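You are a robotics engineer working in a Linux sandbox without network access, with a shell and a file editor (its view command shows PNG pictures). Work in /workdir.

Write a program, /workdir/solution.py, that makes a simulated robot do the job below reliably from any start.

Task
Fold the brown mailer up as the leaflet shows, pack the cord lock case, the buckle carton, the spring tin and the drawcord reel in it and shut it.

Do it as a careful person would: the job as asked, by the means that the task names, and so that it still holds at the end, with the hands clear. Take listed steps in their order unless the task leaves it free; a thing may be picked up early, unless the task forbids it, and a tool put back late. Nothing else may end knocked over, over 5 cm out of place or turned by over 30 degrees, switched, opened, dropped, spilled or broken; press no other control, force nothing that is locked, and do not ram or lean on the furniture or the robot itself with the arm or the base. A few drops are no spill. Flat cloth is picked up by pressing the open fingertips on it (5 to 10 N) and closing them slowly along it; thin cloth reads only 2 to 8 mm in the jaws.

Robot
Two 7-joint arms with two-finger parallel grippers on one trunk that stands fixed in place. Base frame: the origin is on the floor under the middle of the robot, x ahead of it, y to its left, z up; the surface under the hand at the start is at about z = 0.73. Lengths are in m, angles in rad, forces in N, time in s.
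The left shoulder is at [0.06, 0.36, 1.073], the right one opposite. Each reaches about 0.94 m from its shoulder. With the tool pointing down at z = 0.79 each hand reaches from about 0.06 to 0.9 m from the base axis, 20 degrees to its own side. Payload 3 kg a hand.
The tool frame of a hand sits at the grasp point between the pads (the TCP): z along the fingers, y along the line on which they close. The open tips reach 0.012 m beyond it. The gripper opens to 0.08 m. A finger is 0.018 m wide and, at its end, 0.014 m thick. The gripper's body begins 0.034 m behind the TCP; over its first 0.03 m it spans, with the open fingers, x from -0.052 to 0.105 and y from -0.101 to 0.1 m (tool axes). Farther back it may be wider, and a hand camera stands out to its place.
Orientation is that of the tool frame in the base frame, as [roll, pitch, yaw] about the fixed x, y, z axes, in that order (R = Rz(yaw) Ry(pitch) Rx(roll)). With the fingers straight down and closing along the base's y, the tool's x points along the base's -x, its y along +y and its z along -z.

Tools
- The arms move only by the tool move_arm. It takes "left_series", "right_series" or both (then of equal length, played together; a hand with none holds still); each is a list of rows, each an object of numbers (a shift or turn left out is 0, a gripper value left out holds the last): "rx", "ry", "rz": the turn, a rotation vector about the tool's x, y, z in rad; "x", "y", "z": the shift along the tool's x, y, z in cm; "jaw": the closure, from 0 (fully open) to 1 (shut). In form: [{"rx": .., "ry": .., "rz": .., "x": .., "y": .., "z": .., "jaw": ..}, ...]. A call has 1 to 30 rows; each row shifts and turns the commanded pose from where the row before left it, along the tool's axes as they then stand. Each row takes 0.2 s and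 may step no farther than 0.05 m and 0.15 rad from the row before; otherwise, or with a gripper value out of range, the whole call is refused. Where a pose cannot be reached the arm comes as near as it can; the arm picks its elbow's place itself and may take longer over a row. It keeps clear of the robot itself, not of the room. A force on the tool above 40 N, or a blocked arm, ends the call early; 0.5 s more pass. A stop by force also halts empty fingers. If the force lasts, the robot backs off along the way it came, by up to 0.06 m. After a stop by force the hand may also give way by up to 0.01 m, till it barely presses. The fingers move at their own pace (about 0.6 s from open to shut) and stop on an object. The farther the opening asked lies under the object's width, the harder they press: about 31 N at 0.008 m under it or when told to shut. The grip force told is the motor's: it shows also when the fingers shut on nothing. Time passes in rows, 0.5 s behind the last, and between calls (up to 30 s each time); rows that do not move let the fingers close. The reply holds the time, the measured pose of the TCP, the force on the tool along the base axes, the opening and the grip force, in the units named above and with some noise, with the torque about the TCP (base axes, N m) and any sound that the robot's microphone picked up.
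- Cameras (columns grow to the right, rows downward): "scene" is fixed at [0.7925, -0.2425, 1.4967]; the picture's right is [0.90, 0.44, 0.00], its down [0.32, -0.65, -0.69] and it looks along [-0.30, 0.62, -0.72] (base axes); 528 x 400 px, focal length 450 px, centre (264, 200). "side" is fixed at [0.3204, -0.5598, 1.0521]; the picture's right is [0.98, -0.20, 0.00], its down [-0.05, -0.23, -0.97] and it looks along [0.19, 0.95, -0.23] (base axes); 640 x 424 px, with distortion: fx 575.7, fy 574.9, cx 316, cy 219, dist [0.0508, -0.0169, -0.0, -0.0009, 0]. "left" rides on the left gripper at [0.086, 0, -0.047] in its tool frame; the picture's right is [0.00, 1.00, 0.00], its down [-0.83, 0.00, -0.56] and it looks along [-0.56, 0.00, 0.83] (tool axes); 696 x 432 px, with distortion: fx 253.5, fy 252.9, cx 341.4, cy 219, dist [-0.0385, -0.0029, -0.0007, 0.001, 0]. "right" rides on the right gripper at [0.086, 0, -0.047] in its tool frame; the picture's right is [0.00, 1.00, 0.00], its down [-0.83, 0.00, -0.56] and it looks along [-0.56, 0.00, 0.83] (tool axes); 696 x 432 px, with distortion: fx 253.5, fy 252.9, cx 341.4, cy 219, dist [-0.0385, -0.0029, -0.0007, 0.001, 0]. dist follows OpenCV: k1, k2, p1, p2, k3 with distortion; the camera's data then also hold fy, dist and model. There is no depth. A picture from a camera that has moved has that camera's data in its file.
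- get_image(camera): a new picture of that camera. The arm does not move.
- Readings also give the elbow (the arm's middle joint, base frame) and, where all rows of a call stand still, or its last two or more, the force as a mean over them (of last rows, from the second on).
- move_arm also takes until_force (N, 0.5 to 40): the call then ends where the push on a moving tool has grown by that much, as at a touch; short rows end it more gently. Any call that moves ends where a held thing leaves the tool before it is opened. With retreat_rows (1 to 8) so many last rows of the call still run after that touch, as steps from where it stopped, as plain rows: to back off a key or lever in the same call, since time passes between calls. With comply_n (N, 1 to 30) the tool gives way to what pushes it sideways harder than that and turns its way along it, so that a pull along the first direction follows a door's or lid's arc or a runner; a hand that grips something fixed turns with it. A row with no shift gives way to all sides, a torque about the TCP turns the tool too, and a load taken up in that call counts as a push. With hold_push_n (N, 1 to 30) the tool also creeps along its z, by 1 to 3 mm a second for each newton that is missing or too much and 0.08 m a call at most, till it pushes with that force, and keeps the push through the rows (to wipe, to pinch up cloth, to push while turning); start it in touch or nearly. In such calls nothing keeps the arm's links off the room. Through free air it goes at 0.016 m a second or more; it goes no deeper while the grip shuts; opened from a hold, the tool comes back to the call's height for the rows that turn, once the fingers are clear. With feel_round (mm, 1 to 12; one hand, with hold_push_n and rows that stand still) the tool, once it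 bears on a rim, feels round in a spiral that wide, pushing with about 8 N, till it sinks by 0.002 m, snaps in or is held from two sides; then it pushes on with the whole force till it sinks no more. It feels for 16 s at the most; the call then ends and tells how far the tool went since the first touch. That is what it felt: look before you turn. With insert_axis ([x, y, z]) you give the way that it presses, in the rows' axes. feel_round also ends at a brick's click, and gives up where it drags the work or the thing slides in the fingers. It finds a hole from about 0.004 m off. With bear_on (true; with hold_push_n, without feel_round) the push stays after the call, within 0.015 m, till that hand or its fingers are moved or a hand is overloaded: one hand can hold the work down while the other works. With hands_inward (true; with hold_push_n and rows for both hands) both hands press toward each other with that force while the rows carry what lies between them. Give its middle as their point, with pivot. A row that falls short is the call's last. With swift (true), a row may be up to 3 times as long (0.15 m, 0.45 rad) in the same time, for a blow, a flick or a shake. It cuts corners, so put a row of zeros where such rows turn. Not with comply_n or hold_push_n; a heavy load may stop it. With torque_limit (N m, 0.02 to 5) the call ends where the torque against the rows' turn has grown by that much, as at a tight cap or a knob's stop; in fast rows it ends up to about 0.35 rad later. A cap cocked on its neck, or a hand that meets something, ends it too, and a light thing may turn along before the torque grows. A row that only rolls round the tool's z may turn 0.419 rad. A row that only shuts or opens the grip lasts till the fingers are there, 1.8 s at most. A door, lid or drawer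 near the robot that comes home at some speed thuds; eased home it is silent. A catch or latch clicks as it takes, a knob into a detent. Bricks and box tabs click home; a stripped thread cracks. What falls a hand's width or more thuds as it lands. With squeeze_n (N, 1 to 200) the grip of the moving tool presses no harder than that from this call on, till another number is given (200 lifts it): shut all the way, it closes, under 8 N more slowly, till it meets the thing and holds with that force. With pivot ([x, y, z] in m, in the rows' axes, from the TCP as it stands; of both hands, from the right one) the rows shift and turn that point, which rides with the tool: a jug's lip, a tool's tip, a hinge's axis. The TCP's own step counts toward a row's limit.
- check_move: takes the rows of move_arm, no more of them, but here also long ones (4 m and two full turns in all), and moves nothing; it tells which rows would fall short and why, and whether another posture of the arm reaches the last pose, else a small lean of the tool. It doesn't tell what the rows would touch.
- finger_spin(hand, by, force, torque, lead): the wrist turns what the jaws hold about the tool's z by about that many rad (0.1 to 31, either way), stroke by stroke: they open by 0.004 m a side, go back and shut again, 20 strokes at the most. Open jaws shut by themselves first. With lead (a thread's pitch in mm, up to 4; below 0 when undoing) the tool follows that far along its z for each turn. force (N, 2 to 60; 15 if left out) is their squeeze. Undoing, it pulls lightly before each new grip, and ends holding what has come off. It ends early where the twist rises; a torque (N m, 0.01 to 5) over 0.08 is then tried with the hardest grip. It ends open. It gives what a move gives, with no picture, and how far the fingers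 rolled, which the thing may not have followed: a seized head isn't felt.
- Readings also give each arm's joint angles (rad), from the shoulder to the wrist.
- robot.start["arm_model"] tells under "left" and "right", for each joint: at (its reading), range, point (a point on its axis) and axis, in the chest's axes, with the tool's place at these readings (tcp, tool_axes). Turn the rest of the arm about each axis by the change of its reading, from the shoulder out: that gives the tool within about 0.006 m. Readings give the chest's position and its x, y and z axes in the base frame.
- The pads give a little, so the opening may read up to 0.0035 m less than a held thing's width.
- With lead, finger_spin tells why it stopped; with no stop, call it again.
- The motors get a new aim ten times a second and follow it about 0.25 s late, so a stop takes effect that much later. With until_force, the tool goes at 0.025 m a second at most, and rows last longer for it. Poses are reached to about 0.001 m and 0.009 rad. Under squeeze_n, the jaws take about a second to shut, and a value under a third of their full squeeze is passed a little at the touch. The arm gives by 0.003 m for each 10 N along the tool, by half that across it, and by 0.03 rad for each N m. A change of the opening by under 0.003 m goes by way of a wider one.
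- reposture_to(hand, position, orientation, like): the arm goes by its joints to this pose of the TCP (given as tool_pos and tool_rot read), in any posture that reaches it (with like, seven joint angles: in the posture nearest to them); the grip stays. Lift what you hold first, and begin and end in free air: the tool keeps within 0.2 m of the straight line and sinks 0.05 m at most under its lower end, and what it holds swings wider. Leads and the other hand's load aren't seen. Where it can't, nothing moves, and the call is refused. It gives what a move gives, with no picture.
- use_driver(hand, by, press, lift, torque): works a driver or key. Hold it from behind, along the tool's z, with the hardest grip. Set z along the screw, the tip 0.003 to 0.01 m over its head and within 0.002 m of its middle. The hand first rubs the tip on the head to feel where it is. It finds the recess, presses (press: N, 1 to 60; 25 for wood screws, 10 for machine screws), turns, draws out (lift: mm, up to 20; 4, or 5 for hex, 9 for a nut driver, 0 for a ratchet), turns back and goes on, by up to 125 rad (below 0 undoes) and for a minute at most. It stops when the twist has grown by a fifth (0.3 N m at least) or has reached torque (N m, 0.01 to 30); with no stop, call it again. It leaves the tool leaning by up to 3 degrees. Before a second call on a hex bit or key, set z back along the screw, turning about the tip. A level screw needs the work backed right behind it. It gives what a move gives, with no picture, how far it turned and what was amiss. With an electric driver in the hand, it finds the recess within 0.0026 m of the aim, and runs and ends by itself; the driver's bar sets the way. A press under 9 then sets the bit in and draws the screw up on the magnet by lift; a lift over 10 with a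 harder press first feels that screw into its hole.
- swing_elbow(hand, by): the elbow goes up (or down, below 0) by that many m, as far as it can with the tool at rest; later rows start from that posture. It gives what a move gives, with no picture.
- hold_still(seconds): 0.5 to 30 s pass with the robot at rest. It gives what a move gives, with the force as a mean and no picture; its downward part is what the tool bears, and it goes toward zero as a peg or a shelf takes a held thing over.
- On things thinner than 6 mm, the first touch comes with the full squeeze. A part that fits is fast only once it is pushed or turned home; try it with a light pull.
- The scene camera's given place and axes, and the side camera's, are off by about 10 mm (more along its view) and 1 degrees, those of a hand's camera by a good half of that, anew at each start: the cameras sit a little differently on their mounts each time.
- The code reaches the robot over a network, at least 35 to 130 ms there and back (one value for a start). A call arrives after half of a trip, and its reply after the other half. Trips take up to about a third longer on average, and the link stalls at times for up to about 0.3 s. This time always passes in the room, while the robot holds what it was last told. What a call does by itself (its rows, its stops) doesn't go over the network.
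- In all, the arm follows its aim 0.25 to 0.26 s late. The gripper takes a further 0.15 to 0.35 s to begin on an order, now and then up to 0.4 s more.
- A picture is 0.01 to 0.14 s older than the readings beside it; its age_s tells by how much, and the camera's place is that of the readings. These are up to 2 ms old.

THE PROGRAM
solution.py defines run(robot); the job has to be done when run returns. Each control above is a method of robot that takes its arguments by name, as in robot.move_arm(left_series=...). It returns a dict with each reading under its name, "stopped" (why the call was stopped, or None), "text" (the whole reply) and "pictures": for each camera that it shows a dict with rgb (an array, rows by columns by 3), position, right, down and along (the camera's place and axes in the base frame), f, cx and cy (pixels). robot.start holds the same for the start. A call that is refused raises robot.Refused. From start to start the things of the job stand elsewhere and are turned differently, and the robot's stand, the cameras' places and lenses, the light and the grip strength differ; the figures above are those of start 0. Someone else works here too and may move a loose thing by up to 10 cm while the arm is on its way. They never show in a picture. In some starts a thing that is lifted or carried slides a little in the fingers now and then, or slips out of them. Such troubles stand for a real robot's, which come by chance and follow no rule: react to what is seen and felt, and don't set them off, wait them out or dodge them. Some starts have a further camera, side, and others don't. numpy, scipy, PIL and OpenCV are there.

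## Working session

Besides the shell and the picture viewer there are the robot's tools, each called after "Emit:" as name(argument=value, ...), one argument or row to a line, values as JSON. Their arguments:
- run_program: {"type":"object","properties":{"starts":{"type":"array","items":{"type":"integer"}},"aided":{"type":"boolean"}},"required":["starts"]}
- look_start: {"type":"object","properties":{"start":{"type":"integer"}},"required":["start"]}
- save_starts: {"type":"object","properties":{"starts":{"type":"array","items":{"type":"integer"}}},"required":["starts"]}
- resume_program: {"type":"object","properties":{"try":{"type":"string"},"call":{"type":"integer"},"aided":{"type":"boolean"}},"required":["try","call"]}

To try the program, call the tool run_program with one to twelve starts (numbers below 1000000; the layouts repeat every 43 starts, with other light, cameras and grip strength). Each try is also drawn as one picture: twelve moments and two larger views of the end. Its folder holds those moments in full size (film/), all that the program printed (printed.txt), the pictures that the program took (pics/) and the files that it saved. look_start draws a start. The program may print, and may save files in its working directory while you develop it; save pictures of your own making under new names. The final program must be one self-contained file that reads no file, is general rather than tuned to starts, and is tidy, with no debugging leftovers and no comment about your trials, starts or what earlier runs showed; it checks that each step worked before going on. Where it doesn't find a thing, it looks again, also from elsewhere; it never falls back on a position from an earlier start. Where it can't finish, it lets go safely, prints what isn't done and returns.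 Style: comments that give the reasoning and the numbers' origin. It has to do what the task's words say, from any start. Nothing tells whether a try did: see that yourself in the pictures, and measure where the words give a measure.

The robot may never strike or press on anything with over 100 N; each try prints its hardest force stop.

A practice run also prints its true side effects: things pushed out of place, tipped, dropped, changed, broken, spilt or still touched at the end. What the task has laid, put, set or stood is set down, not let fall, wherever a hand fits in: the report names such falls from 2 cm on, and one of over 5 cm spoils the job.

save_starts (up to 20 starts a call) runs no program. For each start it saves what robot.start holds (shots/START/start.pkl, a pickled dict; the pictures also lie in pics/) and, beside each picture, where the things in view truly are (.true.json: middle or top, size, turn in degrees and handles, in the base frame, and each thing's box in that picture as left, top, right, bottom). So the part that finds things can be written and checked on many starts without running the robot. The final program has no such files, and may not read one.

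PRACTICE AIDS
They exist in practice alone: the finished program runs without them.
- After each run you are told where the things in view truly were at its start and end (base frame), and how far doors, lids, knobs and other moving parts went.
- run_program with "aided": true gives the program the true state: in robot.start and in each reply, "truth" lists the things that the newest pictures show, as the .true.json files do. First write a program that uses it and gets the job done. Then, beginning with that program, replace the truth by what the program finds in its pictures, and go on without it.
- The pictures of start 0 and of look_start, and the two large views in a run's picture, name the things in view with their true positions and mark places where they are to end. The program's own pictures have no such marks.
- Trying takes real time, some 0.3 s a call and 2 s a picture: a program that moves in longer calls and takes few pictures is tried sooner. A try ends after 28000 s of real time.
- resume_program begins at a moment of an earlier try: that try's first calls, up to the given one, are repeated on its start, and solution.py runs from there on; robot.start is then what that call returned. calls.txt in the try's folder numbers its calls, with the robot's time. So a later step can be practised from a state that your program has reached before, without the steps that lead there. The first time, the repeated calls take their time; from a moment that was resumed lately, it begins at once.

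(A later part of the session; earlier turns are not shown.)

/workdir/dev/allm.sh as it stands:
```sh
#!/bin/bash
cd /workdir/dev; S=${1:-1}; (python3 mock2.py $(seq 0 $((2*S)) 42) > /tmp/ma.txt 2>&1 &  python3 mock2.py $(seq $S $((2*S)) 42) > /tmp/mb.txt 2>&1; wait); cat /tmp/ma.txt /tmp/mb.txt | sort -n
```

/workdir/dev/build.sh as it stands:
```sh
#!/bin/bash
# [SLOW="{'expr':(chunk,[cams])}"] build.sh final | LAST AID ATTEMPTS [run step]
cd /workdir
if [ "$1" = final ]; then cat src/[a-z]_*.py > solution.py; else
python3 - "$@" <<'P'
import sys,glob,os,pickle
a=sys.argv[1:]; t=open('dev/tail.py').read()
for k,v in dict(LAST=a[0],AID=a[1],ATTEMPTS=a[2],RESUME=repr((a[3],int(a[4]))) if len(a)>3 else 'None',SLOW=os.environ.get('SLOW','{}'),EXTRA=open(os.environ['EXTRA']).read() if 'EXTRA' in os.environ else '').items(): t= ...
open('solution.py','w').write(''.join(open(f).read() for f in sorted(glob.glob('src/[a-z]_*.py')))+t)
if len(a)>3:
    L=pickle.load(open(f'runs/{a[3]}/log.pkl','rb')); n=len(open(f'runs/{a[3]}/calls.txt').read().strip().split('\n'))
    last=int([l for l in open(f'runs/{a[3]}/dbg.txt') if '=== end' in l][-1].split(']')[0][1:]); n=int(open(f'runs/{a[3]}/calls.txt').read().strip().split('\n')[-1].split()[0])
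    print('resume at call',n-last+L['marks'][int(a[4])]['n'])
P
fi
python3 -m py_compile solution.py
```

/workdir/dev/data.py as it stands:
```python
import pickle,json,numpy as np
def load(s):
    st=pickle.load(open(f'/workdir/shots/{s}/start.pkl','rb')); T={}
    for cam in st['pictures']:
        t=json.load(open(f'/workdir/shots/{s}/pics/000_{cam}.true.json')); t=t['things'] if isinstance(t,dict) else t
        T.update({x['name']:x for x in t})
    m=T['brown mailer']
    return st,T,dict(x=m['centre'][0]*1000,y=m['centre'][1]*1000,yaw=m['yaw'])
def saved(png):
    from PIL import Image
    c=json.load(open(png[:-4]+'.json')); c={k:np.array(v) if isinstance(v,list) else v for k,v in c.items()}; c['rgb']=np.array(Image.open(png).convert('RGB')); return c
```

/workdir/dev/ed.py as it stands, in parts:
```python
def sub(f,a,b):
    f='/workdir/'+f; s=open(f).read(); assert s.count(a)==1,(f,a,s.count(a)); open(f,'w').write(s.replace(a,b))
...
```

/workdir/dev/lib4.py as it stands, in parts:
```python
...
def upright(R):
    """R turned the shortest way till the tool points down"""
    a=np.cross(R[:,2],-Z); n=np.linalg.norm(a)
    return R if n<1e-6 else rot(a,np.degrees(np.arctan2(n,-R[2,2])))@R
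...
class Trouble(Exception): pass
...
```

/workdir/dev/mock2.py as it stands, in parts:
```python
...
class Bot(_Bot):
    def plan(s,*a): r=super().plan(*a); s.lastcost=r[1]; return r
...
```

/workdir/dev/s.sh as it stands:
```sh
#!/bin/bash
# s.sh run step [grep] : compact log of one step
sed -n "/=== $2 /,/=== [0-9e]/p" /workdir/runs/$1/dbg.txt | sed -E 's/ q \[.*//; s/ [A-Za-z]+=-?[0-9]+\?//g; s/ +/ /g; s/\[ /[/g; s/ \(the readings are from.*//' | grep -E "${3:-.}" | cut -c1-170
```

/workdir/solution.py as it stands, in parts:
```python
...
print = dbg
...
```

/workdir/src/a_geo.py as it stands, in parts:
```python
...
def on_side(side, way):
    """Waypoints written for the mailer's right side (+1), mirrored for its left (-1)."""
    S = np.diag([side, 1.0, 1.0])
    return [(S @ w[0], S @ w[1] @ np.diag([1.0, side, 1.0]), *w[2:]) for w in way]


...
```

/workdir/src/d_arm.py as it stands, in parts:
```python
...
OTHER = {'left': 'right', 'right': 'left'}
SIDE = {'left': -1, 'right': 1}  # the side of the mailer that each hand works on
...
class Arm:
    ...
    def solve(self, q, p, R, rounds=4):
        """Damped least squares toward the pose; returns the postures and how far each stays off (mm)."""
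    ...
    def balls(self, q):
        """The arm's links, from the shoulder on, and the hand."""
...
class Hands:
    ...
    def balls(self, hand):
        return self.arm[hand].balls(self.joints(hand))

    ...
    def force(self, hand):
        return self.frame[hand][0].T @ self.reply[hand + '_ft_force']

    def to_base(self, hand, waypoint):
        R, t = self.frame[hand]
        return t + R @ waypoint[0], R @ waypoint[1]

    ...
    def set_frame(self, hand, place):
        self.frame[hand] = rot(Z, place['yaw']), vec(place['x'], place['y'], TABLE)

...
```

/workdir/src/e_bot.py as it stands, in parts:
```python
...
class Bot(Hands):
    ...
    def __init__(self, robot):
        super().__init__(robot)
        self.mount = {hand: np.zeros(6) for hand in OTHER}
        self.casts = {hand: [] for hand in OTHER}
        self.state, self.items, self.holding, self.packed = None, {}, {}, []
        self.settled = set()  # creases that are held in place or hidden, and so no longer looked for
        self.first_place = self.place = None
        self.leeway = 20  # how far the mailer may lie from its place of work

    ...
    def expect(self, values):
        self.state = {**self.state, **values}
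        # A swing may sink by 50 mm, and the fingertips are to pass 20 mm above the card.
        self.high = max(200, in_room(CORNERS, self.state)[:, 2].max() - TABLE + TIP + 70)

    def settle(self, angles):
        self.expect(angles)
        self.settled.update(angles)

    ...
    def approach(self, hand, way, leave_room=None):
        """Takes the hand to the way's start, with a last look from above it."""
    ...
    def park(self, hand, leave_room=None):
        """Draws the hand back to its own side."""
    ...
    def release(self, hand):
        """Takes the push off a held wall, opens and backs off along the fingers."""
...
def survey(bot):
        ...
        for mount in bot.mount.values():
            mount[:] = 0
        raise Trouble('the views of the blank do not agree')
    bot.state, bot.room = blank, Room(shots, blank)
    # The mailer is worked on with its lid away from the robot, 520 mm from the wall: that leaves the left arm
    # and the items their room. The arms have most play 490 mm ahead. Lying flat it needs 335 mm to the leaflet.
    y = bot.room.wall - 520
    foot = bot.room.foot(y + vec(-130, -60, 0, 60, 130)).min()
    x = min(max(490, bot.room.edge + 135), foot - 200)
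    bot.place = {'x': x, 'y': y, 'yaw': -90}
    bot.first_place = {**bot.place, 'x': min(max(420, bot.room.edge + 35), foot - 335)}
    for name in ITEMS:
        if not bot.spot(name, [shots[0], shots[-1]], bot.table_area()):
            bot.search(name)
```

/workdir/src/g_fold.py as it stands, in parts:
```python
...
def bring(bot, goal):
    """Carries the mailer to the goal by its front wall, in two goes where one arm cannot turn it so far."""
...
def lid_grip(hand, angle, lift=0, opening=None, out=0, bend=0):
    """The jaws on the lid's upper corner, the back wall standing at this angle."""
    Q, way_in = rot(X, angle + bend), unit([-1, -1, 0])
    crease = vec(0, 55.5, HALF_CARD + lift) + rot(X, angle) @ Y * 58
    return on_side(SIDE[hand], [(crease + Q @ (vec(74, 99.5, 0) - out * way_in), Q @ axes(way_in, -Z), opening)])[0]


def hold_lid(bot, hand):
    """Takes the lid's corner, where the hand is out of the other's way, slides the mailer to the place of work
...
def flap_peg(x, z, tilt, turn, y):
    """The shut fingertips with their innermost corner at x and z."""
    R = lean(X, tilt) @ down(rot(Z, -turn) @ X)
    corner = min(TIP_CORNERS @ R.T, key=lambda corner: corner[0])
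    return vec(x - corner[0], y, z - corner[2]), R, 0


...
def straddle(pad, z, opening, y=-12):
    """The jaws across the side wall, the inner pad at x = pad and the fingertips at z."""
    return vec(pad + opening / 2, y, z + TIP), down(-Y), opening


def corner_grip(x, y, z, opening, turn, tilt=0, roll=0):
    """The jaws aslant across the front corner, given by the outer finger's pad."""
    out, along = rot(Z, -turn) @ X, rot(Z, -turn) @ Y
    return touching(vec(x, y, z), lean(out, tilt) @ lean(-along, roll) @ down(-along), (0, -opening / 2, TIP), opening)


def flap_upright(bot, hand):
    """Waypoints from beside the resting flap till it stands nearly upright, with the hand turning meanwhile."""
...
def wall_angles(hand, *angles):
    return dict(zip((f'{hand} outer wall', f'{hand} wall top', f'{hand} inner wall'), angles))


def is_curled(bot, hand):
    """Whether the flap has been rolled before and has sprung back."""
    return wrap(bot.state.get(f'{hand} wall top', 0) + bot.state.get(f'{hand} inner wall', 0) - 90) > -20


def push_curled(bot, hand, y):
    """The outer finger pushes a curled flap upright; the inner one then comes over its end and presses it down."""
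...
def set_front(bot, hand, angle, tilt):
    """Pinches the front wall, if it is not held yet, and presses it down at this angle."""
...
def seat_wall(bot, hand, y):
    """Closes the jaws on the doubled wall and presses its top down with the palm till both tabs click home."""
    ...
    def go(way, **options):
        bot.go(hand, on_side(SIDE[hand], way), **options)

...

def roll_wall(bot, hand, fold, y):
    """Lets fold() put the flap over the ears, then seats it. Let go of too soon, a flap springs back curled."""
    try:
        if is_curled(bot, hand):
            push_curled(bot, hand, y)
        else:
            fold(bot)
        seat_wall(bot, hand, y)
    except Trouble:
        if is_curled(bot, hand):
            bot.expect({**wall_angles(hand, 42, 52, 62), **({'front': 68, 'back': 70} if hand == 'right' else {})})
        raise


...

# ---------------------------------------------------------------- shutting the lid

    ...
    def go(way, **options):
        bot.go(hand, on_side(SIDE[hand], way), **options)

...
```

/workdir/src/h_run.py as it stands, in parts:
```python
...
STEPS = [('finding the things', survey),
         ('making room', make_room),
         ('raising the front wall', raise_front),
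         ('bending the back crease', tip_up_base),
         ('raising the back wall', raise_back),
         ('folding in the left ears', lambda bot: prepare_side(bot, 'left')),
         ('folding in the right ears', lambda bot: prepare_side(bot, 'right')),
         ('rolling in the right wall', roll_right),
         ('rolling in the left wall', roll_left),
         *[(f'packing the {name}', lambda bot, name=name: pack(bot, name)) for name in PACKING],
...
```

```bash
cd /workdir/dev; cat ed.py; cat > /tmp/e1.py <<'E'
import sys; sys.path.insert(0,'/workdir/dev')
p='/workdir/src/g_fold.py'; s=open(p).read()
a=s.index('def roll_wall('); b=s.index('# ---------------------------------------------------------------- shutting the lid')
new='''def fold_first_flap(bot, hand):
    """The ears fit under the wall's top only if the front and back walls stand upright. The other hand sets the
    back wall so; this one catches the front wall with its outer finger while the inner one folds the flap over."""
    up = flap_upright(bot, hand) + [flap_peg(*p) for p in ((128, 93, 35, 60, -25), (120, 94, 32, 90, -28),
                                                           (107, 95, 26, 110, -30), (95, 96, 18, 125, -34))]
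    catch = [corner_grip(120, -78, 76, 56, 55, 20, 4)] + [
        corner_grip(*p, 66, 70, 23, 12) for p in ((110, -90, 68), (100, -92, 58), (92, -90, 49), (92, -74, 49), (92, -54.5, 49))]
    fold = [corner_grip(*p) for p in ((93, -54, 48, 64, 60, 18, 12), (94, -53.5, 47, 60, 50, 11, 12), (95, -52.5, 43, 56, 43, 4, 8))]
    square = [corner_grip(*p) for p in ((97, -53, 42, 54, 25), (98, -50, 42, 52, 10), (98, -40, 40, 50, 0), (97, -22, 35, 50, 0))]
    holder, side = OTHER[hand], SIDE[hand]
    bot.approach(hand, on_side(side, up + catch + fold + square))
    bot.go(hand, on_side(side, up[1:] + catch[:2]), step=11)
    # Taken 6 mm too low, the holding hand presses with 10 to 16 N.
    bot.go(holder, [lid_grip(holder, 92, -6, bend=-1)], step=8)
    if bot.force(holder)[2] < 6:
        raise Trouble('the lid has slid in the jaws')
    bot.expect(wall_angles(hand, 90, 90, 30))
    bot.go(hand, on_side(side, catch[2:]), step=8)
    bot.go(hand, on_side(side, fold), step=5, turn=0.08)
    bot.go(hand, on_side(side, square), step=6, turn=0.1)


def fold_second_flap(bot, hand):
    """The outer finger pushes the flap over, the inner one draws its end down inside."""
    up = flap_upright(bot, hand) + [flap_peg(*p) for p in ((128, 93, 35, 60, -20), (120, 94, 32, 90, -12),
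                                                           (107, 95, 26, 90, -12), (95, 96, 18, 90, -12))]
    over = [straddle(*p) for p in ((90, 98, 50), (72, 88, 50), (60, 76, 50), (50, 63, 55))]
    inside = [straddle(*p) for p in ((48, 50, 55), (47, 44, 50), (47, 35, 50))]
    holder, side = OTHER[hand], SIDE[hand]
    bot.approach(hand, on_side(side, up + over + inside))
    # Till the flap is up, the front wall is drawn outward: upright, its ear would dig into the flap and jam it.
    set_front(bot, holder, 84, 25)
    bot.go(hand, on_side(side, up[1:]), step=12)
    set_front(bot, holder, 90, 25)
    bot.expect(wall_angles(hand, 90, 90, 30))
    bot.go(hand, on_side(side, over), step=8)
    bot.go(hand, on_side(side, inside), step=5)


def roll_wall(bot, hand):
    """Puts this side's flap over the ears and seats it. Let go of too soon, a flap springs back curled."""
    holder = OTHER[hand]
    if f'{hand} inner wall' in bot.settled:
        return
    # A curled flap takes both fingers, so the opposite wall is needed first, to keep the front and back upright.
    if is_curled(bot, hand) and not is_curled(bot, holder):
        roll_wall(bot, holder)
    first = f'{holder} inner wall' not in bot.settled
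    if first:
        hold_lid(bot, holder)
    else:
        bot.release(hand)
        bring(bot, bot.place)
        set_front(bot, holder, 90, 25)
    fold, y = (fold_first_flap, -22) if first else (fold_second_flap, -12)
    try:
        if is_curled(bot, hand):
            push_curled(bot, hand, y)
        else:
            fold(bot, hand)
        seat_wall(bot, hand, y)
    except Trouble:
        if is_curled(bot, hand):
            bot.expect({**wall_angles(hand, 42, 52, 62), **({'front': 68, 'back': 70} if first else {})})
        raise
    if not first:
        bot.settle({'front': 89, 'base': 0})


'''
s=s[:a]+new+s[b:]
open(p,'w').write(s)
p='/workdir/src/h_run.py'; s=open(p).read()
s=s.replace("roll_right),","lambda bot: roll_wall(bot, 'right')),").replace("roll_left),","lambda bot: roll_wall(bot, 'left')),")
open(p,'w').write(s)
E
python3 /tmp/e1.py; grep -n "roll_left\|roll_right\|fold_right\|fold_left" ../src/* tail.py mock2.py; sed -n 97,125p mock2.py; (time CURL=1 LAST=7 ./allm.sh 1) 2>&1 | cut -c1-220
```

```text
def sub(f,a,b):
    f='/workdir/'+f; s=open(f).read(); assert s.count(a)==1,(f,a,s.count(a)); open(f,'w').write(s.replace(a,b))
def between(f,a,b,new):
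    f='/workdir/'+f; s=open(f).read(); assert s.count(a)==1,(f,a,s.count(a)); i=s.index(a); j=s.index(b,i) if b else len(s); open(f,'w').write(s[:i]+new+s[j:])
for n in [int(a) for a in sys.argv[1:] if a!='-v']:
    r=Mock(n); bot=r.bot=Bot(r); bot.first={h:bot.shot(h) for h in OTHER}; bot.shifts=''; r.low={}
    find_blank=lambda shots:r.m; fine_fit=lambda *a:(r.m,1); o=''; t0=time.time()
    for i,(name,step) in enumerate(STEPS[:int(os.environ.get('LAST',99))+1]):
        (i==8 and bot.expect({'left outer wall':30})); r.reset(); r.step=i; t=r.t; c=time.time()
        if os.environ.get('FROM') and i==int(os.environ['FROM'].split(':')[1]):
            import pickle; m=pickle.load(open(f"/workdir/runs/{os.environ['FROM'].split(':')[0]}/log.pkl",'rb'))['marks'][i]; bot.room.__dict__=m['room']
            for k in('state','items','place','first_place','high'): setattr(bot,k,m[k])
            print(bot.state)
        if os.environ.get('CURL') and i in(7,8): bot.expect(wall_angles('right' if i==7 else 'left',42,52,62))
        if os.environ.get('CURL') and i==16: bot.expect({'lid':55,'back':88})
        try: step(bot)
        except Trouble as e:
            o+=f' !!{i} {e}'
            if VERB: print(bot.items,bot.room.wall,bot.room.edge); import traceback; print([(f.name,f.lineno) for f in traceback.extract_tb(e.__traceback__)],r.q)
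            break
        for k,v in r.near.items(): print('     ',k,v)
        if VERB: print(i,name,f'sim {r.t-t:.0f} cpu {time.time()-c:.1f} cost {r.cost:.1f} gap {r.g:.0f} room {r.c:.0f} slack {r.slack:.2f} jump {r.jump:.2f}')
        bad=(f'c{r.cost:.0f}'*int(r.cost>10)+f'g{r.g:.0f}'*int(r.g<12)+f'r{r.c:.0f}'*int(r.c<5 and i>0)+f's{r.slack:.2f}'*int(r.slack<.03)+f'j{r.jump:.1f}'*int(r.jump>.6)+f'E{r.swung}'*int(r.swung>0)+f'RING{r.ring}'*int(r.ring[0]<-4))
        if bad: o+=f' {i}:{bad}'
    bot.place=bot.place or ROOM; bot.first_place=bot.first_place or ROOM; print(n,f"X{bot.first_place['x']:.0f}/{bot.place['x']:.0f} Y{bot.place['y']:.0f} sim {r.t:.0f} cpu {time.time()-t0:.0f} [{bot.shifts}]",getattr(bot,'info',''),o,flush=True)
    for k,v in r.low.items():
        if k[1] not in('pick','shift_item','put_in'): v=np.array(v); print('    ',k,v.min(0).round(),v.max(0).round())
0 X420/490 Y124 sim 440 cpu 13 [c]   3:c11 5:c13s0.02j0.6 7:c59g-14s0.00
1 X420/490 Y84 sim 428 cpu 12 [c]   7:c46g-7
2 X420/505 Y36 sim 350 cpu 12 [sd]   0:c16 3:c13 !!7 the left arm cannot reach
3 X420/490 Y188 sim 479 cpu 15 [cb]   3:c14 5:c15s0.00 7:c59g-0s0.00
4 X420/490 Y34 sim 335 cpu 10 [b]   1:c10 3:c13 !!7 the left arm cannot reach
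5 X379/490 Y134 sim 455 cpu 19 [sd]   1:c11 3:c16 5:c14j0.6 7:c63g-16s0.00
6 X407/490 Y136 sim 451 cpu 14 [b]   3:c13 5:c15s0.00j0.6 7:c64g-17s0.00
7 X397/490 Y124 sim 456 cpu 16 [cb]   1:c13 3:c14 5:c14s0.01j0.6 7:c59g-14s0.00
8 X420/490 Y78 sim 427 cpu 17 []   2:c13g11 7:c44g-5s0.00j0.6
9 X420/490 Y82 sim 419 cpu 14 []   7:c45g-6
10 X389/490 Y32 sim 315 cpu 9 []   3:c14 5:c21 !!7 the left arm cannot reach
11 X420/490 Y26 sim 355 cpu 11 [d]   3:c14 !!7 the left arm cannot reach
12 X395/490 Y142 sim 426 cpu 14 []   3:c15 5:c14s0.01j0.6 7:c69g-18s0.00
13 X420/490 Y24 sim 318 cpu 11 []   3:c14 !!7 the left arm cannot reach
14 X417/490 Y30 sim 338 cpu 10 [b]   0:c12 3:c14 !!7 the left arm cannot reach
15 X429/529 Y78 sim 448 cpu 22 [bd]   7:c56g-11
16 X403/490 Y30 sim 315 cpu 10 []   3:c14 !!7 the left arm cannot reach
17 X420/501 Y28 sim 335 cpu 9 [b]   3:c14 !!7 the left arm cannot reach
18 X401/490 Y24 sim 356 cpu 10 [sb]   1:c11r1 3:c14 5:c13 !!7 the left arm cannot reach
19 X420/490 Y132 sim 446 cpu 13 [cb]   3:c11 5:c11j0.6 7:c62g-16s0.00
20 X403/490 Y128 sim 437 cpu 13 [s]   1:c27s0.01j0.7 3:c14 5:c14s0.01j0.6 7:c60g-15s0.00
21 X420/490 Y82 sim 418 cpu 8 []   7:c45g-6s0.03
22 X420/490 Y40 sim 324 cpu 9 []   3:c13 !!7 the left arm cannot reach
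23 X443/543 Y82 sim 426 cpu 10 []   7:c53g-10
24 X377/490 Y34 sim 339 cpu 9 [c]   0:c15s0.00 3:c19 5:c19s0.00 6:s0.00j0.8 !!7 the left arm cannot reach
25 X420/490 Y132 sim 431 cpu 6 [b]   3:c12 5:c12j0.6 7:c62g-16s0.00
26 X420/490 Y30 sim 321 cpu 7 []   3:c14 !!7 the left arm cannot reach
27 X353/488 Y84 sim 449 cpu 8 [bd]   1:c11 3:c19 5:c20s0.00 6:s0.00 7:c46g-7
28 X420/490 Y36 sim 322 cpu 6 []   3:c13 !!7 the left arm cannot reach
29 X420/490 Y26 sim 347 cpu 6 [sd]   0:c12 1:c12 3:c14 !!7 the left arm cannot reach
30 X349/484 Y82 sim 436 cpu 7 [s]   3:c19 5:c19s0.00 6:s0.00 7:c45g-6
31 X420/490 Y86 sim 442 cpu 9 [s]   5:c10 7:c47g-7
32 X420/490 Y32 sim 322 cpu 5 []   0:c11 3:c13 !!7 the left arm cannot reach
33 X420/490 Y128 sim 436 cpu 9 [s]   3:c11 5:c12s0.03j0.6 7:c60g-15s0.00
34 X429/529 Y84 sim 432 cpu 6 [b]   7:c48g-7
35 X420/490 Y40 sim 347 cpu 6 [cb]   0:c16 3:c13 !!7 the left arm cannot reach
36 X420/493 Y20 sim 314 cpu 4 []   0:c10 3:c14 !!7 the left arm cannot reach
37 X420/491 Y132 sim 421 cpu 7 []   3:c12 5:c11j0.6 7:c62g-16s0.00
38 X420/490 Y82 sim 453 cpu 7 [d]   7:c45g-6
39 X403/490 Y124 sim 431 cpu 8 [b]   3:c14 5:c14s0.01j0.6 7:c59g-14s0.00
40 X420/490 Y28 sim 337 cpu 8 [b]   0:c11 3:c14 !!7 the left arm cannot reach
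41 X389/490 Y84 sim 439 cpu 10 []   3:c16 7:c46g-7
42 X413/490 Y32 sim 350 cpu 7 [sd]   0:c16 3:c14 !!7 the left arm cannot reach

real	3m48.511s
user	6m52.646s
sys	0m17.545s
```

```bash
cd /workdir/dev; cat > x_mir.py <<'E'
def explore(bot):
    hand='left'; holder='right'
    up = flap_upright(bot, hand) + [flap_peg(*p) for p in ((128, 93, 35, 60, -25), (120, 94, 32, 90, -28),
                                                           (107, 95, 26, 110, -30), (95, 96, 18, 125, -34))]
    catch = [corner_grip(120, -78, 76, 56, 55, 20, 4)] + [
        corner_grip(*p, 66, 70, 23, 12) for p in ((110, -90, 68), (100, -92, 58), (92, -90, 49), (92, -74, 49), (92, -54.5, 49))]
    fold = [corner_grip(*p) for p in ((93, -54, 48, 64, 60, 18, 12), (94, -53.5, 47, 60, 50, 11, 12), (95, -52.5, 43, 56, 43, 4, 8))]
    square = [corner_grip(*p) for p in ((97, -53, 42, 54, 25), (98, -50, 42, 52, 10), (98, -40, 40, 50, 0), (97, -22, 35, 50, 0))]
    way=on_side(-1,up+catch+fold+square)
    print('wall',bot.room.wall,'place',bot.place)
    for yaw in (-120,-105,-90,-75,-60):
      for dx in (-60,0,50):
        o=f'yaw {yaw} dx {dx}: '
        for y in (bot.place['y']+50,bot.place['y'],bot.place['y']-50,-30,-80):
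            pl={'x':bot.place['x']+dx,'y':y,'yaw':yaw}
            for h in OTHER: bot.set_frame(h,pl)
            q,c0=bot.plan(holder,[lid_grip(holder,74,0,60,70),lid_grip(holder,92),lid_grip(holder,82)])
            qq=bot.arm[holder].solve(q[len(q)//2][None],*bot.to_base(holder,lid_grip(holder,92,-6)),20)[0]
            c1=bot.plan(hand,way)[1]; c2=bot.plan(hand,way,bot.arm[holder].balls(qq))[1]
            o+=f' y{y:.0f}: {c0:.0f}/{c1:.0f}/{c2:.0f}'
        print(o)
    raise SystemExit
def prep(bot):
    bot.expect({**bot.place,'front':66,'back':74,'lid':4,'left outer wall':40})
    for h in OTHER: bot.park(h)
STEPS[1]=('p',prep); STEPS[2]=('x',explore)
E
for n in 13 0; do X=x_mir.py python3 mock2.py $n > /tmp/o$n.txt & done; wait; cat /tmp/o13.txt /tmp/o0.txt
```

```text
wall 544.0 place {'x': 490, 'y': 24.0, 'yaw': -90}
yaw -120 dx -60:  y74: 12/193/193 y24: 6/17/19 y-26: 4/13/14 y-30: 4/13/13 y-80: 4/6/7
yaw -120 dx 0:  y74: 14/6/7 y24: 17/8/9 y-26: 13/9/9 y-30: 13/9/10 y-80: 6/6/7
yaw -120 dx 50:  y74: 16/6/8 y24: 15/7/8 y-26: 18/7/7 y-30: 17/7/7 y-80: 17/6/7
yaw -105 dx -60:  y74: 22/263/263 y24: 15/207/207 y-26: 7/140/140 y-30: 7/173/173 y-80: 2/18/18
yaw -105 dx 0:  y74: 15/20/20 y24: 21/13/13 y-26: 16/7/7 y-30: 16/7/7 y-80: 24/6/7
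yaw -105 dx 50:  y74: 15/10/11 y24: 14/7/8 y-26: 14/6/7 y-30: 14/6/7 y-80: 14/7/7
yaw -90 dx -60:  y74: 14/4555/4603 y24: 167/4851/4940 y-26: 12/41/41 y-30: 11/43/43 y-80: 3/55/55
yaw -90 dx 0:  y74: 6/278/278 y24: 4/767/767 y-26: 4/35/35 y-30: 3/35/35 y-80: 3/40/40
yaw -90 dx 50:  y74: 2/12/12 y24: 2/8/8 y-26: 2/8/8 y-30: 2/8/8 y-80: 1/17/17
yaw -75 dx -60:  y74: 2/4449/4488 y24: 2/737/737 y-26: 0/127/127 y-30: 0/132/132 y-80: 0/188/188
yaw -75 dx 0:  y74: 1/3165/3165 y24: 1/77/77 y-26: 1/77/77 y-30: 1/77/77 y-80: 1/103/103
yaw -75 dx 50:  y74: 1/37/37 y24: 1/50/50 y-26: 1/56/56 y-30: 1/57/57 y-80: 1/92/92
yaw -60 dx -60:  y74: 1/4444/4545 y24: 1/805/805 y-26: 1/271/271 y-30: 1/315/315 y-80: 1/1148/1148
yaw -60 dx 0:  y74: 1/95/95 y24: 1/114/114 y-26: 1/227/227 y-30: 1/236/236 y-80: 1/312/312
yaw -60 dx 50:  y74: 4/96/96 y24: 1/129/129 y-26: 1/156/156 y-30: 1/157/157 y-80: 1/182/182
wall 644.0 place {'x': 490, 'y': 124.0, 'yaw': -90}
yaw -120 dx -60:  y174: 19/8/33 y124: 22/11/17 y74: 12/9/10 y-30: 4/9/10 y-80: 4/6/7
yaw -120 dx 0:  y174: 11/2/17 y124: 17/2/7 y74: 17/3/5 y-30: 13/5/6 y-80: 6/6/6
yaw -120 dx 50:  y174: 10/2/6 y124: 11/2/5 y74: 16/2/4 y-30: 17/3/4 y-80: 17/4/4
yaw -105 dx -60:  y174: 14/34/48 y124: 21/70/82 y74: 22/30/31 y-30: 7/170/170 y-80: 2/12/12
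yaw -105 dx 0:  y174: 18/9/10 y124: 15/7/8 y74: 15/8/9 y-30: 16/6/7 y-80: 24/6/7
yaw -105 dx 50:  y174: 15/5/6 y124: 15/5/6 y74: 15/6/7 y-30: 14/6/7 y-80: 14/7/7
yaw -90 dx -60:  y174: 14/326/327 y124: 14/280/280 y74: 14/4548/4600 y-30: 11/43/43 y-80: 3/54/54
yaw -90 dx 0:  y174: 9/30/31 y124: 7/62/62 y74: 6/89/89 y-30: 3/33/33 y-80: 3/37/37
yaw -90 dx 50:  y174: 6/10/11 y124: 3/12/12 y74: 2/8/8 y-30: 2/8/8 y-80: 1/13/13
yaw -75 dx -60:  y174: 2/2388/2388 y124: 2/498/498 y74: 2/4446/4486 y-30: 0/132/132 y-80: 0/188/188
yaw -75 dx 0:  y174: 1/4551/4603 y124: 1/1084/1084 y74: 1/2606/2606 y-30: 1/78/78 y-80: 1/103/103
yaw -75 dx 50:  y174: 1/148/149 y124: 1/396/396 y74: 1/35/35 y-30: 1/56/56 y-80: 1/93/93
yaw -60 dx -60:  y174: 1/4176/4176 y124: 1/4265/4265 y74: 1/4441/4542 y-30: 1/309/309 y-80: 1/1142/1142
yaw -60 dx 0:  y174: 2/4456/4559 y124: 1/4661/4706 y74: 1/95/95 y-30: 1/235/235 y-80: 1/307/307Traceback (most recent call last):
  File "/workdir/dev/mock2.py", line 108, in <module>
    try: step(bot)
         ~~~~^^^^^
  File "<string>", line 18, in explore
TypeError: object of type 'NoneType' has no len()
```

```bash
cd /workdir; for r in runs/0[4-7]*; do if grep -q "rolling in the right wall:" $r/printed.txt 2>/dev/null; then echo "$(basename $r): $(grep 'rolling in the right wall:' $r/printed.txt | head -3 | cut -d: -f2- | cut -c1-70| tr '\n' '|') $(grep -c 'Not done' $r/printed.txt)"; fi; done; ls -d runs/0[5-7]* | wc -l; for r in runs/0[5-7]*; do if grep -q "Not done" $r/printed.txt 2>/dev/null; then echo "$(basename $r): $(grep 'Not done' $r/printed.txt | cut -c1-50)"; fi; done
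```

```text
047_start0:  the right inner wall is jammed| 1
049_start0:  the right arm cannot reach| 1
052_start1:  the right outer wall stands at 51 degrees| the mailer does not look as it should| the right hand fell short| 1
053_start1:  stopped in row 3 (left hand): the arm was blocked (arm near the other| the right inner wall is jammed| the right inner wall is jammed| 1
053_start14:  stopped in row 4 (left hand): the arm was blocked (arm near the other| the right inner wall is jammed| the right inner wall is jammed| 1
053_start3:  stopped in row 1 (right hand): the held thing left the tool; the comm| the right hand fell short| the right hand fell short| 1
155
050_start0: Not done: packing the spring tin
051_start0: Not done: packing the spring tin
052_start1: Not done: rolling in the right wall
052_start3: Not done: shutting the lid
053_start1: Not done: rolling in the right wall
053_start10: Not done: raising the front wall
053_start14: Not done: rolling in the right wall
053_start18: Not done: bending the back crease
053_start3: Not done: rolling in the right wall
053_start4: Not done: raising the back wall
053_start8: Not done: raising the front wall
```

```bash
cd /workdir; for r in runs/05[4-9]* runs/0[67]*; do f=$r/dbg.txt; [ -f $f ] || f=$r/printed.txt; if grep -q "^rolling in the right wall:" $f 2>/dev/null; then echo "$(basename $r): $(grep '^rolling in the right wall:' $f | head -3 | cut -d: -f2- | cut -c1-70| tr '\n' '|') $(grep -c 'Not done' $f)"; fi; done; ls -d runs/05[4-9]* runs/0[67]* | wc -l; for r in runs/05[4-9]* runs/0[67]*; do f=$r/dbg.txt; [ -f $f ] || f=$r/printed.txt; if grep -q "Not done" $f 2>/dev/null; then echo "$(basename $r): $(grep 'Not done' $f | cut -c1-50) $(grep -c INJECTED $f)"; fi; done
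```

```text
064_start29:  stopped in row 2 (right hand): the held thing left the tool; the comm| stopped in row 7 (right hand): the force on the tool passed its limit| stopped in row 6 (right hand): the force on the tool passed its limit| 1
064_start35:  stopped in row 2 (right hand): the held thing left the tool; the comm| 0
065_start44:  INJECTED curl| stopped in row 7 (right hand): the force on the tool passed its limit| stopped in row 7 (right hand): the force on the tool passed its limit| 1
065_start45:  INJECTED curl| stopped in row 9 (right hand): the force on the tool passed its limit| stopped in row 6 (right hand): the force on the tool passed its limit| 1
065_start48:  INJECTED curl| stopped in row 6 (right hand): the force on the tool passed its limit| stopped in row 7 (right hand): the force on the tool passed its limit| 1
066_start51:  INJECTED curl| the right hand fell short| the right inner wall is jammed| 1
066_start53:  INJECTED curl| the right hand fell short| the right inner wall is jammed| 1
066_start56:  INJECTED curl| the right hand fell short| the right inner wall is jammed| 1
066_start62:  the right inner wall is jammed| the right inner wall is jammed| the right inner wall is jammed| 1
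067_start56:  INJECTED curl| the right inner wall is jammed| 1
068_start56:  INJECTED curl| the left arm cannot reach| 1
069_start56:  INJECTED curl| the right inner wall is jammed| 1
070_start56:  INJECTED curl| the right flap has slipped past the finger| 1
076_start197:  the right hand fell short| the right inner wall is jammed| the right inner wall is jammed| 1
143
055_start8: Not done: drag 0
056_start10: Not done: raising the front wall 0
056_start18: Not done: bending the back crease 0
056_start4: Not done: raising the front wall 0
057_start1: Not done: raising the front wall 0
057_start10: Not done: raising the front wall 0
057_start15: Not done: raising the front wall 0
057_start18: Not done: raising the front wall 0
057_start20: Not done: raising the front wall 0
057_start27: Not done: raising the front wall 0
057_start3: Not done: raising the back wall 0
057_start36: Not done: raising the back wall 0
057_start39: Not done: raising the front wall 0
057_start4: Not done: raising the back wall 0
057_start41: Not done: raising the back wall 0
057_start8: Not done: raising the front wall 0
058_start10: Not done: raising the front wall 0
058_start18: Not done: raising the front wall 0
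058_start8: Not done: raising the back wall 0
059_start18: Not done: raising the back wall 0
059_start20: Not done: raising the back wall 0
060_start23: Not done: shutting the lid 0
060_start27: Not done: raising the front wall 0
060_start3: Not done: shutting the lid 0
060_start8: Not done: shutting the lid 0
061_start3: Not done: shutting the lid 0
062_start11: Not done: shutting the lid 0
062_start12: Not done: shutting the lid 0
062_start13: Not done: rolling in the left wall 0
062_start27: Not done: rolling in the left wall 0
062_start5: Not done: shutting the lid 0
062_start6: Not done: rolling in the left wall 0
062_start7: Not done: shutting the lid 0
062_start9: Not done: shutting the lid 0
063_start16: Not done: rolling in the left wall 0
063_start17: Not done: raising the front wall 0
064_start29: Not done: rolling in the right wall 0
064_start30: Not done: rolling in the left wall 0
064_start32: Not done: raising the back wall 0
065_start40: Not done: shutting the lid 0
065_start44: Not done: rolling in the right wall 1
065_start45: Not done: rolling in the right wall 1
065_start46: Not done: rolling in the left wall 1
065_start48: Not done: rolling in the right wall 1
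066_start51: Not done: rolling in the right wall 1
066_start53: Not done: rolling in the right wall 1
066_start56: Not done: rolling in the right wall 1
066_start62: Not done: rolling in the right wall 0
067_start56: Not done: rolling in the right wall 1
068_start56: Not done: rolling in the right wall 1
069_start56: Not done: rolling in the right wall 1
070_start56: Not done: rolling in the right wall 1
074_start113: Not done: bending the back crease 0
076_start197: Not done: rolling in the right wall 0
```

```bash
cd /workdir; diff <(sed -n '/^def push_curled/,/^# ---.*shutting/p' runs/067_start56/solution.py) <(sed -n '/^def push_curled/,/^# ---.*shutting/p' runs/069_start56/solution.py) | head -70; for r in runs/06[5-9]* runs/07*; do f=$r/dbg.txt; [ -f $f ] && grep -q "^rolling in the left wall:" $f && echo "$(basename $r): $(grep '^rolling in the left wall:' $f | head -4 | cut -d: -f2- | cut -c1-50| tr '\n' '|') $(grep -c 'Not done: rolling' $f)"; done; dev/s.sh 066_start62 7 | head -16
```

```text
4c4
<         return [corner_grip(x, y, z, opening, 0, tilt) for x, z, opening, tilt in places]
---
>         return on_side(SIDE[hand], [corner_grip(x, y, z, opening, 0, tilt) for x, z, opening, tilt in places])
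8,17c8,11
<     over = grips(*[(96, 50, 56, 35)] * 4, (96, 50, 54, 16))
<     if bot.holding[OTHER[hand]] == 'lid':
<         # The outer finger has to go round the corner and catch the front wall.
<         over += [corner_grip(*p) for p in ((102, -56, 50, 54, 30, 14, 6), (104, -86, 50, 56, 55, 13, 10),
<                                            (92, -90, 49, 56, 58, 13, 12), (93, -54, 48, 56, 52, 13, 12))] + SQUARE
<     else:
<         over += grips((97, 46, 50, 0), (97, 35, 50, 0))
<     bot.approach(hand, on_side(SIDE[hand], upright + over))
<     bot.go(hand, on_side(SIDE[hand], upright[1:]), step=10)
<     bot.go(hand, on_side(SIDE[hand], over), step=5, turn=0.06)
---
>     over = grips(*[(96, 50, 56, 35)] * 4, (96, 49, 54, 18), (97, 46, 50, 0), (97, 35, 50, 0))
>     bot.approach(hand, upright + over)
>     bot.go(hand, upright[1:], step=10)
>     bot.go(hand, over, step=5, turn=0.06)
99,100c93,95
<     fold = [corner_grip(93, -54, 48, 64, 60, 18, 12), corner_grip(94, -53.5, 47, 60, 50, 11, 12), SQUARE[0]]
<     bot.approach('right', up + catch + fold + SQUARE[1:])
---
>     fold = [corner_grip(*p) for p in ((93, -54, 48, 64, 60, 18, 12), (94, -53.5, 47, 60, 50, 11, 12), (95, -52.5, 43, 56, 43, 4, 8))]
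>     square = [corner_grip(*p) for p in ((97, -53, 42, 54, 25), (98, -50, 42, 52, 10), (98, -40, 40, 50, 0), (97, -22, 35, 50, 0))]
>     bot.approach('right', up + catch + fold + square)
106c101
<     bot.go('right', SQUARE[1:], step=6, turn=0.1)
---
>     bot.go('right', square, step=6, turn=0.1)
127d121
<         hold_lid(bot, 'left')
129,130c123,126
<             bot.go('left', [lid_grip('left', 92, -6, bend=-1)], step=8)
<             bot.expect({'back': 87, 'lid': 3})
---
>             bring(bot, bot.place)
>             set_front(bot, 'left', 90, 25)
>         else:
>             hold_lid(bot, 'left')
065_start46:  INJECTED curl| stopped in row 6 (left hand): the force on the to| stopped in row 6 (left hand): the force on the to| stopped in row 6 (left hand): the force on the to| 1
066_start52:  INJECTED curl| 0
066_start54:  INJECTED curl| 0
076_start180:  the left flap has slipped past the finger| 0
[189] === 7 rolling in the right wall t=386 real 784
[190] swing r cost 69.4 [-0.5 -0.3 1.1 2.4 0.4 1. -1.2] 
[191] LOOK r 1.00 err(0.4,2.2) -1.1 F65(-6) lfe73(+6) rfe73(+6)
[192] approach:976 r [224 -28 96] e [-0.8 -0.7 0.3] F [-0.8 0.1 0.5] w 0.0 | B=73 rO=45 rfe=68 L=5 lbe=75 M(1,-2,2) y1 t0
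[194] fold_right_flap:1875 r [99 -67 92] e [0. 0.7 1.9] F [2.4 -0.7 0.4] w 66.6 | rO=94 rbe=106 rP=11 F=65 rfe=98 L=5 rI=9 lbe=75 M(-1,-3,6) y0 t5
[195] fold_right_flap:1876 l [-74 52 153] e [-0.7 2. 5.6] F [-1.3 2. 11.4] w 2.8 | rO=92 rbe=103 rP=12 F=65 rfe=94 L=10 rI=10 M(-1,-5,2) y0 t1
[196] fold_right_flap:1877 r [81 -31 73] e [-0. -1.7 1.8] F [1.3 -3.5 3. ] w 67.0 | rO=90 rbe=90 rP=58 F=87 rfe=90 L=8 rI=10 M(1,-1,2) y2 t0
[197] fold_right_flap:1879 r [74 -35 57] e [0.5 -0.8 3.1] F [3.8 -5.2 7.6] w 57.1 | rO=90 rbe=90 rP=93 F=86 rfe=90 L=8 rI=16 M(1,-0,1) y3 t0
[198] fold_right_flap:1880 r [72 -22 47] e [0.4 -0.4 0.8] F [-1. -1.8 1.3] w 50.6 | B=85 rO=90 rbe=90 rP=95 F=85 rfe=90 L=7 rI=26 M(1,-0,1) y3 t0
[199] seat_wall:1811 r [87 -22 34] e [-1.5 -0.5 1.9] F [-2.6 -1.1 4.1] w 21.8 | rO=89 rbe=89 rP=95 F=85 rfe=89 L=7 rI=66 M(-0,-0,1) y2 t0
[200] seat_wall:1812 r [88 -22 32] e [-1.7 -0.3 4.2] F [-1.6 -0.4 8.8] w 20.1 | rO=89 rbe=89 rP=90 F=84 rfe=89 L=7 rI=74 M(-0,-0,1) y2 t0
[201] seat_wall:1815 r [88 -22 32] e [-1.6 -0.3 4.2] F [-3. -0.3 8.1] w 20.1 | rO=89 rbe=89 rP=90 F=84 rfe=89 L=7 rI=74 M(-0,-0,1) y2 t0
rolling in the right wall: the right inner wall is jammed
[202] release:992 l [-116 51 210] e [-0.2 -0.6 -0.3] F [-0.4 -0. 0. ] w 49.9 | B=84 rO=89 rbe=89 rP=89 F=84 rfe=89 rI=74 M(-1,-2,1) y1 t0
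[203] let_go:1001 l [-116 51 291] e [-0.8 0.3 0.4] F [-0.3 0.3 -1.1] w 49.9 | B=84 rO=89 rbe=89 rP=89 F=84 rfe=89 L=4 rI=75 M(-0,-2,1) y1 t0
[204] release:992 r [88 -22 107] e [0.7 -0.4 0. ] F [0.2 0.9 -0.2] w 50.3 | B=77 rO=54 rbe=78 rP=56 F=72 rfe=75 L=4 rI=43 M(1,1,2) y2 t1
```

```bash
cd /workdir/dev; python3 - <<'E'
from ed import *
sub('src/g_fold.py',"""    # A curled flap takes both fingers, so the opposite wall is needed first, to keep the front and back upright.
    if is_curled(bot, hand) and not is_curled(bot, holder):
        roll_wall(bot, holder)
""","""    if is_curled(bot, hand) and not is_curled(bot, holder):
        # A curled flap takes both fingers, so the opposite wall has to keep the front and back upright.
        # To do that one first, the left arm needs the mailer 545 mm ahead.
        bot.place['x'] = max(bot.place['x'], min(545, bot.farthest))
        roll_wall(bot, holder)
""")
sub('src/e_bot.py',"""    x = min(max(490, bot.room.edge + 135), foot - 200)
    bot.place = {'x': x, 'y': y, 'yaw': -90}
""","""    bot.farthest = foot - 200
    bot.place = {'x': min(max(490, bot.room.edge + 135), bot.farthest), 'y': y, 'yaw': -90}
""")
sub('src/e_bot.py',"self.first_place = self.place = None","self.first_place = self.place = self.farthest = None")
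E
cat tail.py | head -80; cd ..; dev/build.sh 8 0 3 076_start197 7
```

```text
# ================= DEV ONLY =================
import pickle, time, json, os, sys, linecache
SLOW = __SLOW__
np.set_printoptions(precision=1, suppress=True, linewidth=200)
LAST = __LAST__
RESUME = __RESUME__
AID = __AID__
TN = {'front wall': 'front', 'back wall': 'back', 'tuck flap': 'tuck', 'left lid wing': 'left wing', 'right lid wing': 'right wing'}
AB = {'base': 'R', 'front': 'F', 'back': 'B', 'lid': 'L', 'tuck': 'T'}
for s_ in ('left', 'right'):
    for a_, b_ in (('outer wall', 'O'), ('wall top', 'P'), ('inner wall', 'I'), ('front ear', 'fe'), ('back ear', 'be'), ('wing', 'W')): AB[s_ + ' ' + a_] = s_[0] + b_
DBG = []
def dbg(*a): DBG.append(' '.join(map(str, a)))
_print = print
print = dbg
class Count:
    def __init__(s, robot): s._r = robot; s.n = 0; s.Refused = robot.Refused; s.start = robot.start; s.T = {}; s.fresh = set(); s.note(robot.start); s.clock = 0
    def note(s, r):
        t = r.get('truth') or []; t = t['things'] if isinstance(t, dict) else t
        s.T.update({x['name']: x for x in t}); s.fresh = {x['name'] for x in t}; s.clock = float((re.search(r'(?:clock|time)\D{0,4}([\d.]+)', r.get('text', '')) or [0, s.__dict__.get('clock', 0)])[1])
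    def __getattr__(s, name):
        def call(**kw):
            s.n += 1; r = getattr(s._r, name)(**kw); s.note(r)
            notes = [l for l in r['text'].split('\n') if l and not l.startswith(('clock', 'left_', 'right_', 'chest', 'left joints allow', 'right joints allow', 'stopped', 'stops so far', 'picture'))]
            hard = [l for l in notes if l.startswith('hardest press')]
            if hard == s.__dict__.get('hard', []): notes = [l for l in notes if l not in hard]
            elif hard: s.hard = hard
            if notes and name != 'get_image': dbg(f'[{s.n}] NOTE', notes)
            if r.get('stopped'): dbg(f'[{s.n}] STOP', r['stopped'][:150])
            return r
        return call
    def true(s):
        m = s.T.get('brown mailer')
        if not m: return None
        st = {'x': m['centre'][0] * 1000, 'y': m['centre'][1] * 1000, 'yaw': m['yaw'], 'base': m['tilt']}
        for n, t in s.T.items():
            k = TN.get(n[13:], n[13:])
            if 'now' in t and k in AB: st[k] = t['now']
        return st
_Bot = Bot
class Bot(_Bot):
    def say(s, *a): dbg(f'[{s.robot.n}]', *a)
    def angles(s, hand):
        t = s.robot.true()
        if not t: return ''
        m = s.robot.T['brown mailer']; R, o = s.frame[hand]; d = R.T @ (np.array(m['centre']) * 1000 - o)
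        return ' '.join(f"{AB[k]}={v:.0f}{'' if any(TN.get(n[13:], n[13:]) == k for n in s.robot.fresh) else '?'}" for k, v in t.items() if k in AB and k != 'base' and abs(v) > 2.5) + f" M({d[0]:.0f},{d[1]:.0f},{d[2]:.0f}) y{wrap(m['yaw'] - np.degrees(np.arctan2(R[1, 0], R[0, 0]))):.0f} t{m['tilt']}"
    def together(s, ways, *a, **kw):
        f = sys._getframe(1)
        while f.f_code.co_name in ('go', 'grip', 'shift', 'rise', 'together'): f = f.f_back
        src = linecache.getline('solution.py', f.f_lineno).strip(); n = len(next(iter(ways.values())))
        for key, (chunk, cams) in SLOW.items():
            if not kw.pop('whole', 0) and n > chunk and eval(key, {'fn': f.f_code.co_name, 'src': src, 'n': n, **f.f_locals}):
                for i in range(0, n, chunk):
                    s.together({h: w[i:i + chunk] for h, w in ways.items()}, *a, **kw)
                    for c in cams: s.robot.get_image(camera=c); s.say("      pic", s.angles("left"))
                return
        try: super().together(ways, *a, **kw)
        finally:
            for h in ways: s.say('   ', f'{f.f_code.co_name}:{f.f_lineno}', h[0], np.round(s.pose(h)[0]).astype(int), 'e', s.short(h), 'F', s.force(h), 'w', round(s.width(h), 1), '|', s.angles(h), 'q', np.array2string(s.joints(h)[0], precision=2))
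    def swing(s, hand, way, leave_room=None):
        s.lastplan = None
        try: super().swing(hand, way, leave_room)
        except Exception: s.say('   swing FAILED', hand, s.lastplan and s.lastplan[1], s.joints(hand)); raise
        q, c = s.lastplan
        s.say('   swing', hand[0], f'cost {c:.1f}', q[0], '' if np.abs(q[0] - s.joints(hand)[0]).max() < 0.15 else f'DIFFERS {s.joints(hand)[0]}')
    def plan(s, *a):
        s.lastplan = super().plan(*a); return s.lastplan
    def shot(s, hand, picture=None):
        picture = s.robot.get_image(camera=hand)['pictures'][hand]
        s.taken.append(dict(n=s.robot.n, hand=hand, reply={k: v for k, v in s.reply.items() if k.startswith(('left', 'right'))}, true=s.robot.true(), things={k: v for k, v in s.robot.T.items() if k in ITEMS}))
        return super().shot(hand, picture)
    def report(s, t, share, prior, doubt, hands):
        e = {k: wrap(s.state.get(k, 0) - t.get(k, 0)) if k not in 'xy' else s.state[k] - t[k] for k in s.state}
        d = rot(Z, -t['yaw']) @ vec(e['x'], e['y'], 0)
        s.say('LOOK', ''.join(h[0] for h in hands), f"{share:.2f} err({d[0]:.1f},{d[1]:.1f}) {e['yaw']:.1f}", ' '.join(f'{AB[k]}{s.state[k]:.0f}({e[k]:+.0f})' for k in e if k in AB and (abs(e[k]) > 2.5 or k in doubt)))
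        return e, d
    def look(s, hands, doubt=None):
resume at call 192
```

```bash
cd /workdir/dev; sed -n '81,$p' tail.py | cut -c1-260
```

```text
        prior = dict(s.state); t0 = time.time(); fail = None
        try: super().look(hands, doubt)
        except Trouble as e: fail = e
        t = s.robot.true(); s.looks.append(dict(n=s.robot.n, count=len(hands), prior=prior, doubt=doubt or {}, got=dict(s.state), share=SHARE[0]))
        if t:
            e, d = s.report(t, SHARE[0], prior, doubt or {}, hands)
            if AID and (fail or np.abs(d).max() > 4 or abs(e['yaw']) > 2.5 or any(abs(e[k]) > 12 and not ('ear' in k and min(s.state[k], t.get(k, 0)) > 55) for k in (doubt or {}))):
                s.say('!!! AIDED', fail); fail = None; s.expect({k: v for k, v in t.items() if k in 'x y yaw' or k in (doubt or {})})
                for h in hands: s.set_frame(h, s.state)
        else: s.say('LOOK', f'{SHARE[0]:.2f}', {AB.get(k, k): round(v) for k, v in s.state.items()})
        if fail: raise fail
    def spot(s, name, shots, area):
        ok = super().spot(name, shots, area); t = s.robot.T.get(name)
        if ok and t: i = s.items[name]; s.say('SPOT', name, f"({i['x']:.0f},{i['y']:.0f}) err({i['x'] - t['centre'][0] * 1000:.1f},{i['y'] - t['centre'][1] * 1000:.1f}) {0 if is_round(name) else wrap(2 * (i['yaw'] - t['yaw'])) / 2:.0f} score {i['score']:.2f}")
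        else: s.say('SPOT', name, ok and s.items[name])
        return ok
SHARE = [0]; _fit = fit_mailer
def fit_mailer(*a):
    r = _fit(*a); SHARE[0] = r[1]; return r
KEEP = ('casts', 'gripped_at', 'shunned', 'came_from', 'aim', 'frame', 'room', 'high', 'mount', 'state', 'items', 'holding', 'packed', 'settled', 'first_place', 'place')
def run(robot):
    t0 = time.time(); r = Count(robot); first = 0
    if RESUME:
        log = pickle.load(open(f'/workdir/runs/{RESUME[0]}/log.pkl', 'rb')); first = RESUME[1]
        r.start = {**robot.start, **log['model']}
    bot = Bot(r); bot.taken = []; bot.looks = []; marks = {}
    if RESUME:
        m = log['marks'][first]; room = Room.__new__(Room); room.__dict__ = m['room']; m['room'] = room; r.T = {**m.pop('T'), **r.T}; m.pop('n'); bot.__dict__.update(m)
    try:
        for number, (name, step) in list(enumerate(STEPS))[first:LAST + 1]:
            bot.say(f'=== {number} {name} t={r.clock:.0f} real {time.time() - t0:.0f}')
            if number: marks[number] = pickle.loads(pickle.dumps({**{k: getattr(bot, k) for k in KEEP}, 'room': bot.room.__dict__, 'T': r.T, 'n': r.n}))
            if not achieve(bot, name, step): print('Not done:', name); break
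            if number == 0:
                bot.say('room', bot.room.edge, bot.room.wall, bot.room.foot(bot.place['y']), bot.first_place, bot.place, bot.mount)
                if r.true(): bot.report(r.true(), 0, {}, {}, '')
        else:
            if LAST + 1 < len(STEPS): marks[LAST + 1] = pickle.loads(pickle.dumps({**{k: getattr(bot, k) for k in KEEP}, 'room': bot.room.__dict__, 'T': r.T, 'n': r.n}))
    finally:
        bot.say(f'=== end t={r.clock:.0f} real {time.time() - t0:.0f}', bot.angles('left'))
        open('dbg.txt', 'w').write('\n'.join(DBG) + '\n'); _print(DBG[-1][:60])
        pickle.dump(dict(marks=marks, taken=bot.taken, looks=bot.looks, mount=bot.mount, model={k: r.start[k] for k in ('arm_model', 'chest position', 'chest axes')}), open('log.pkl', 'wb'))
ATTEMPTS = __ATTEMPTS__

__EXTRA__
```

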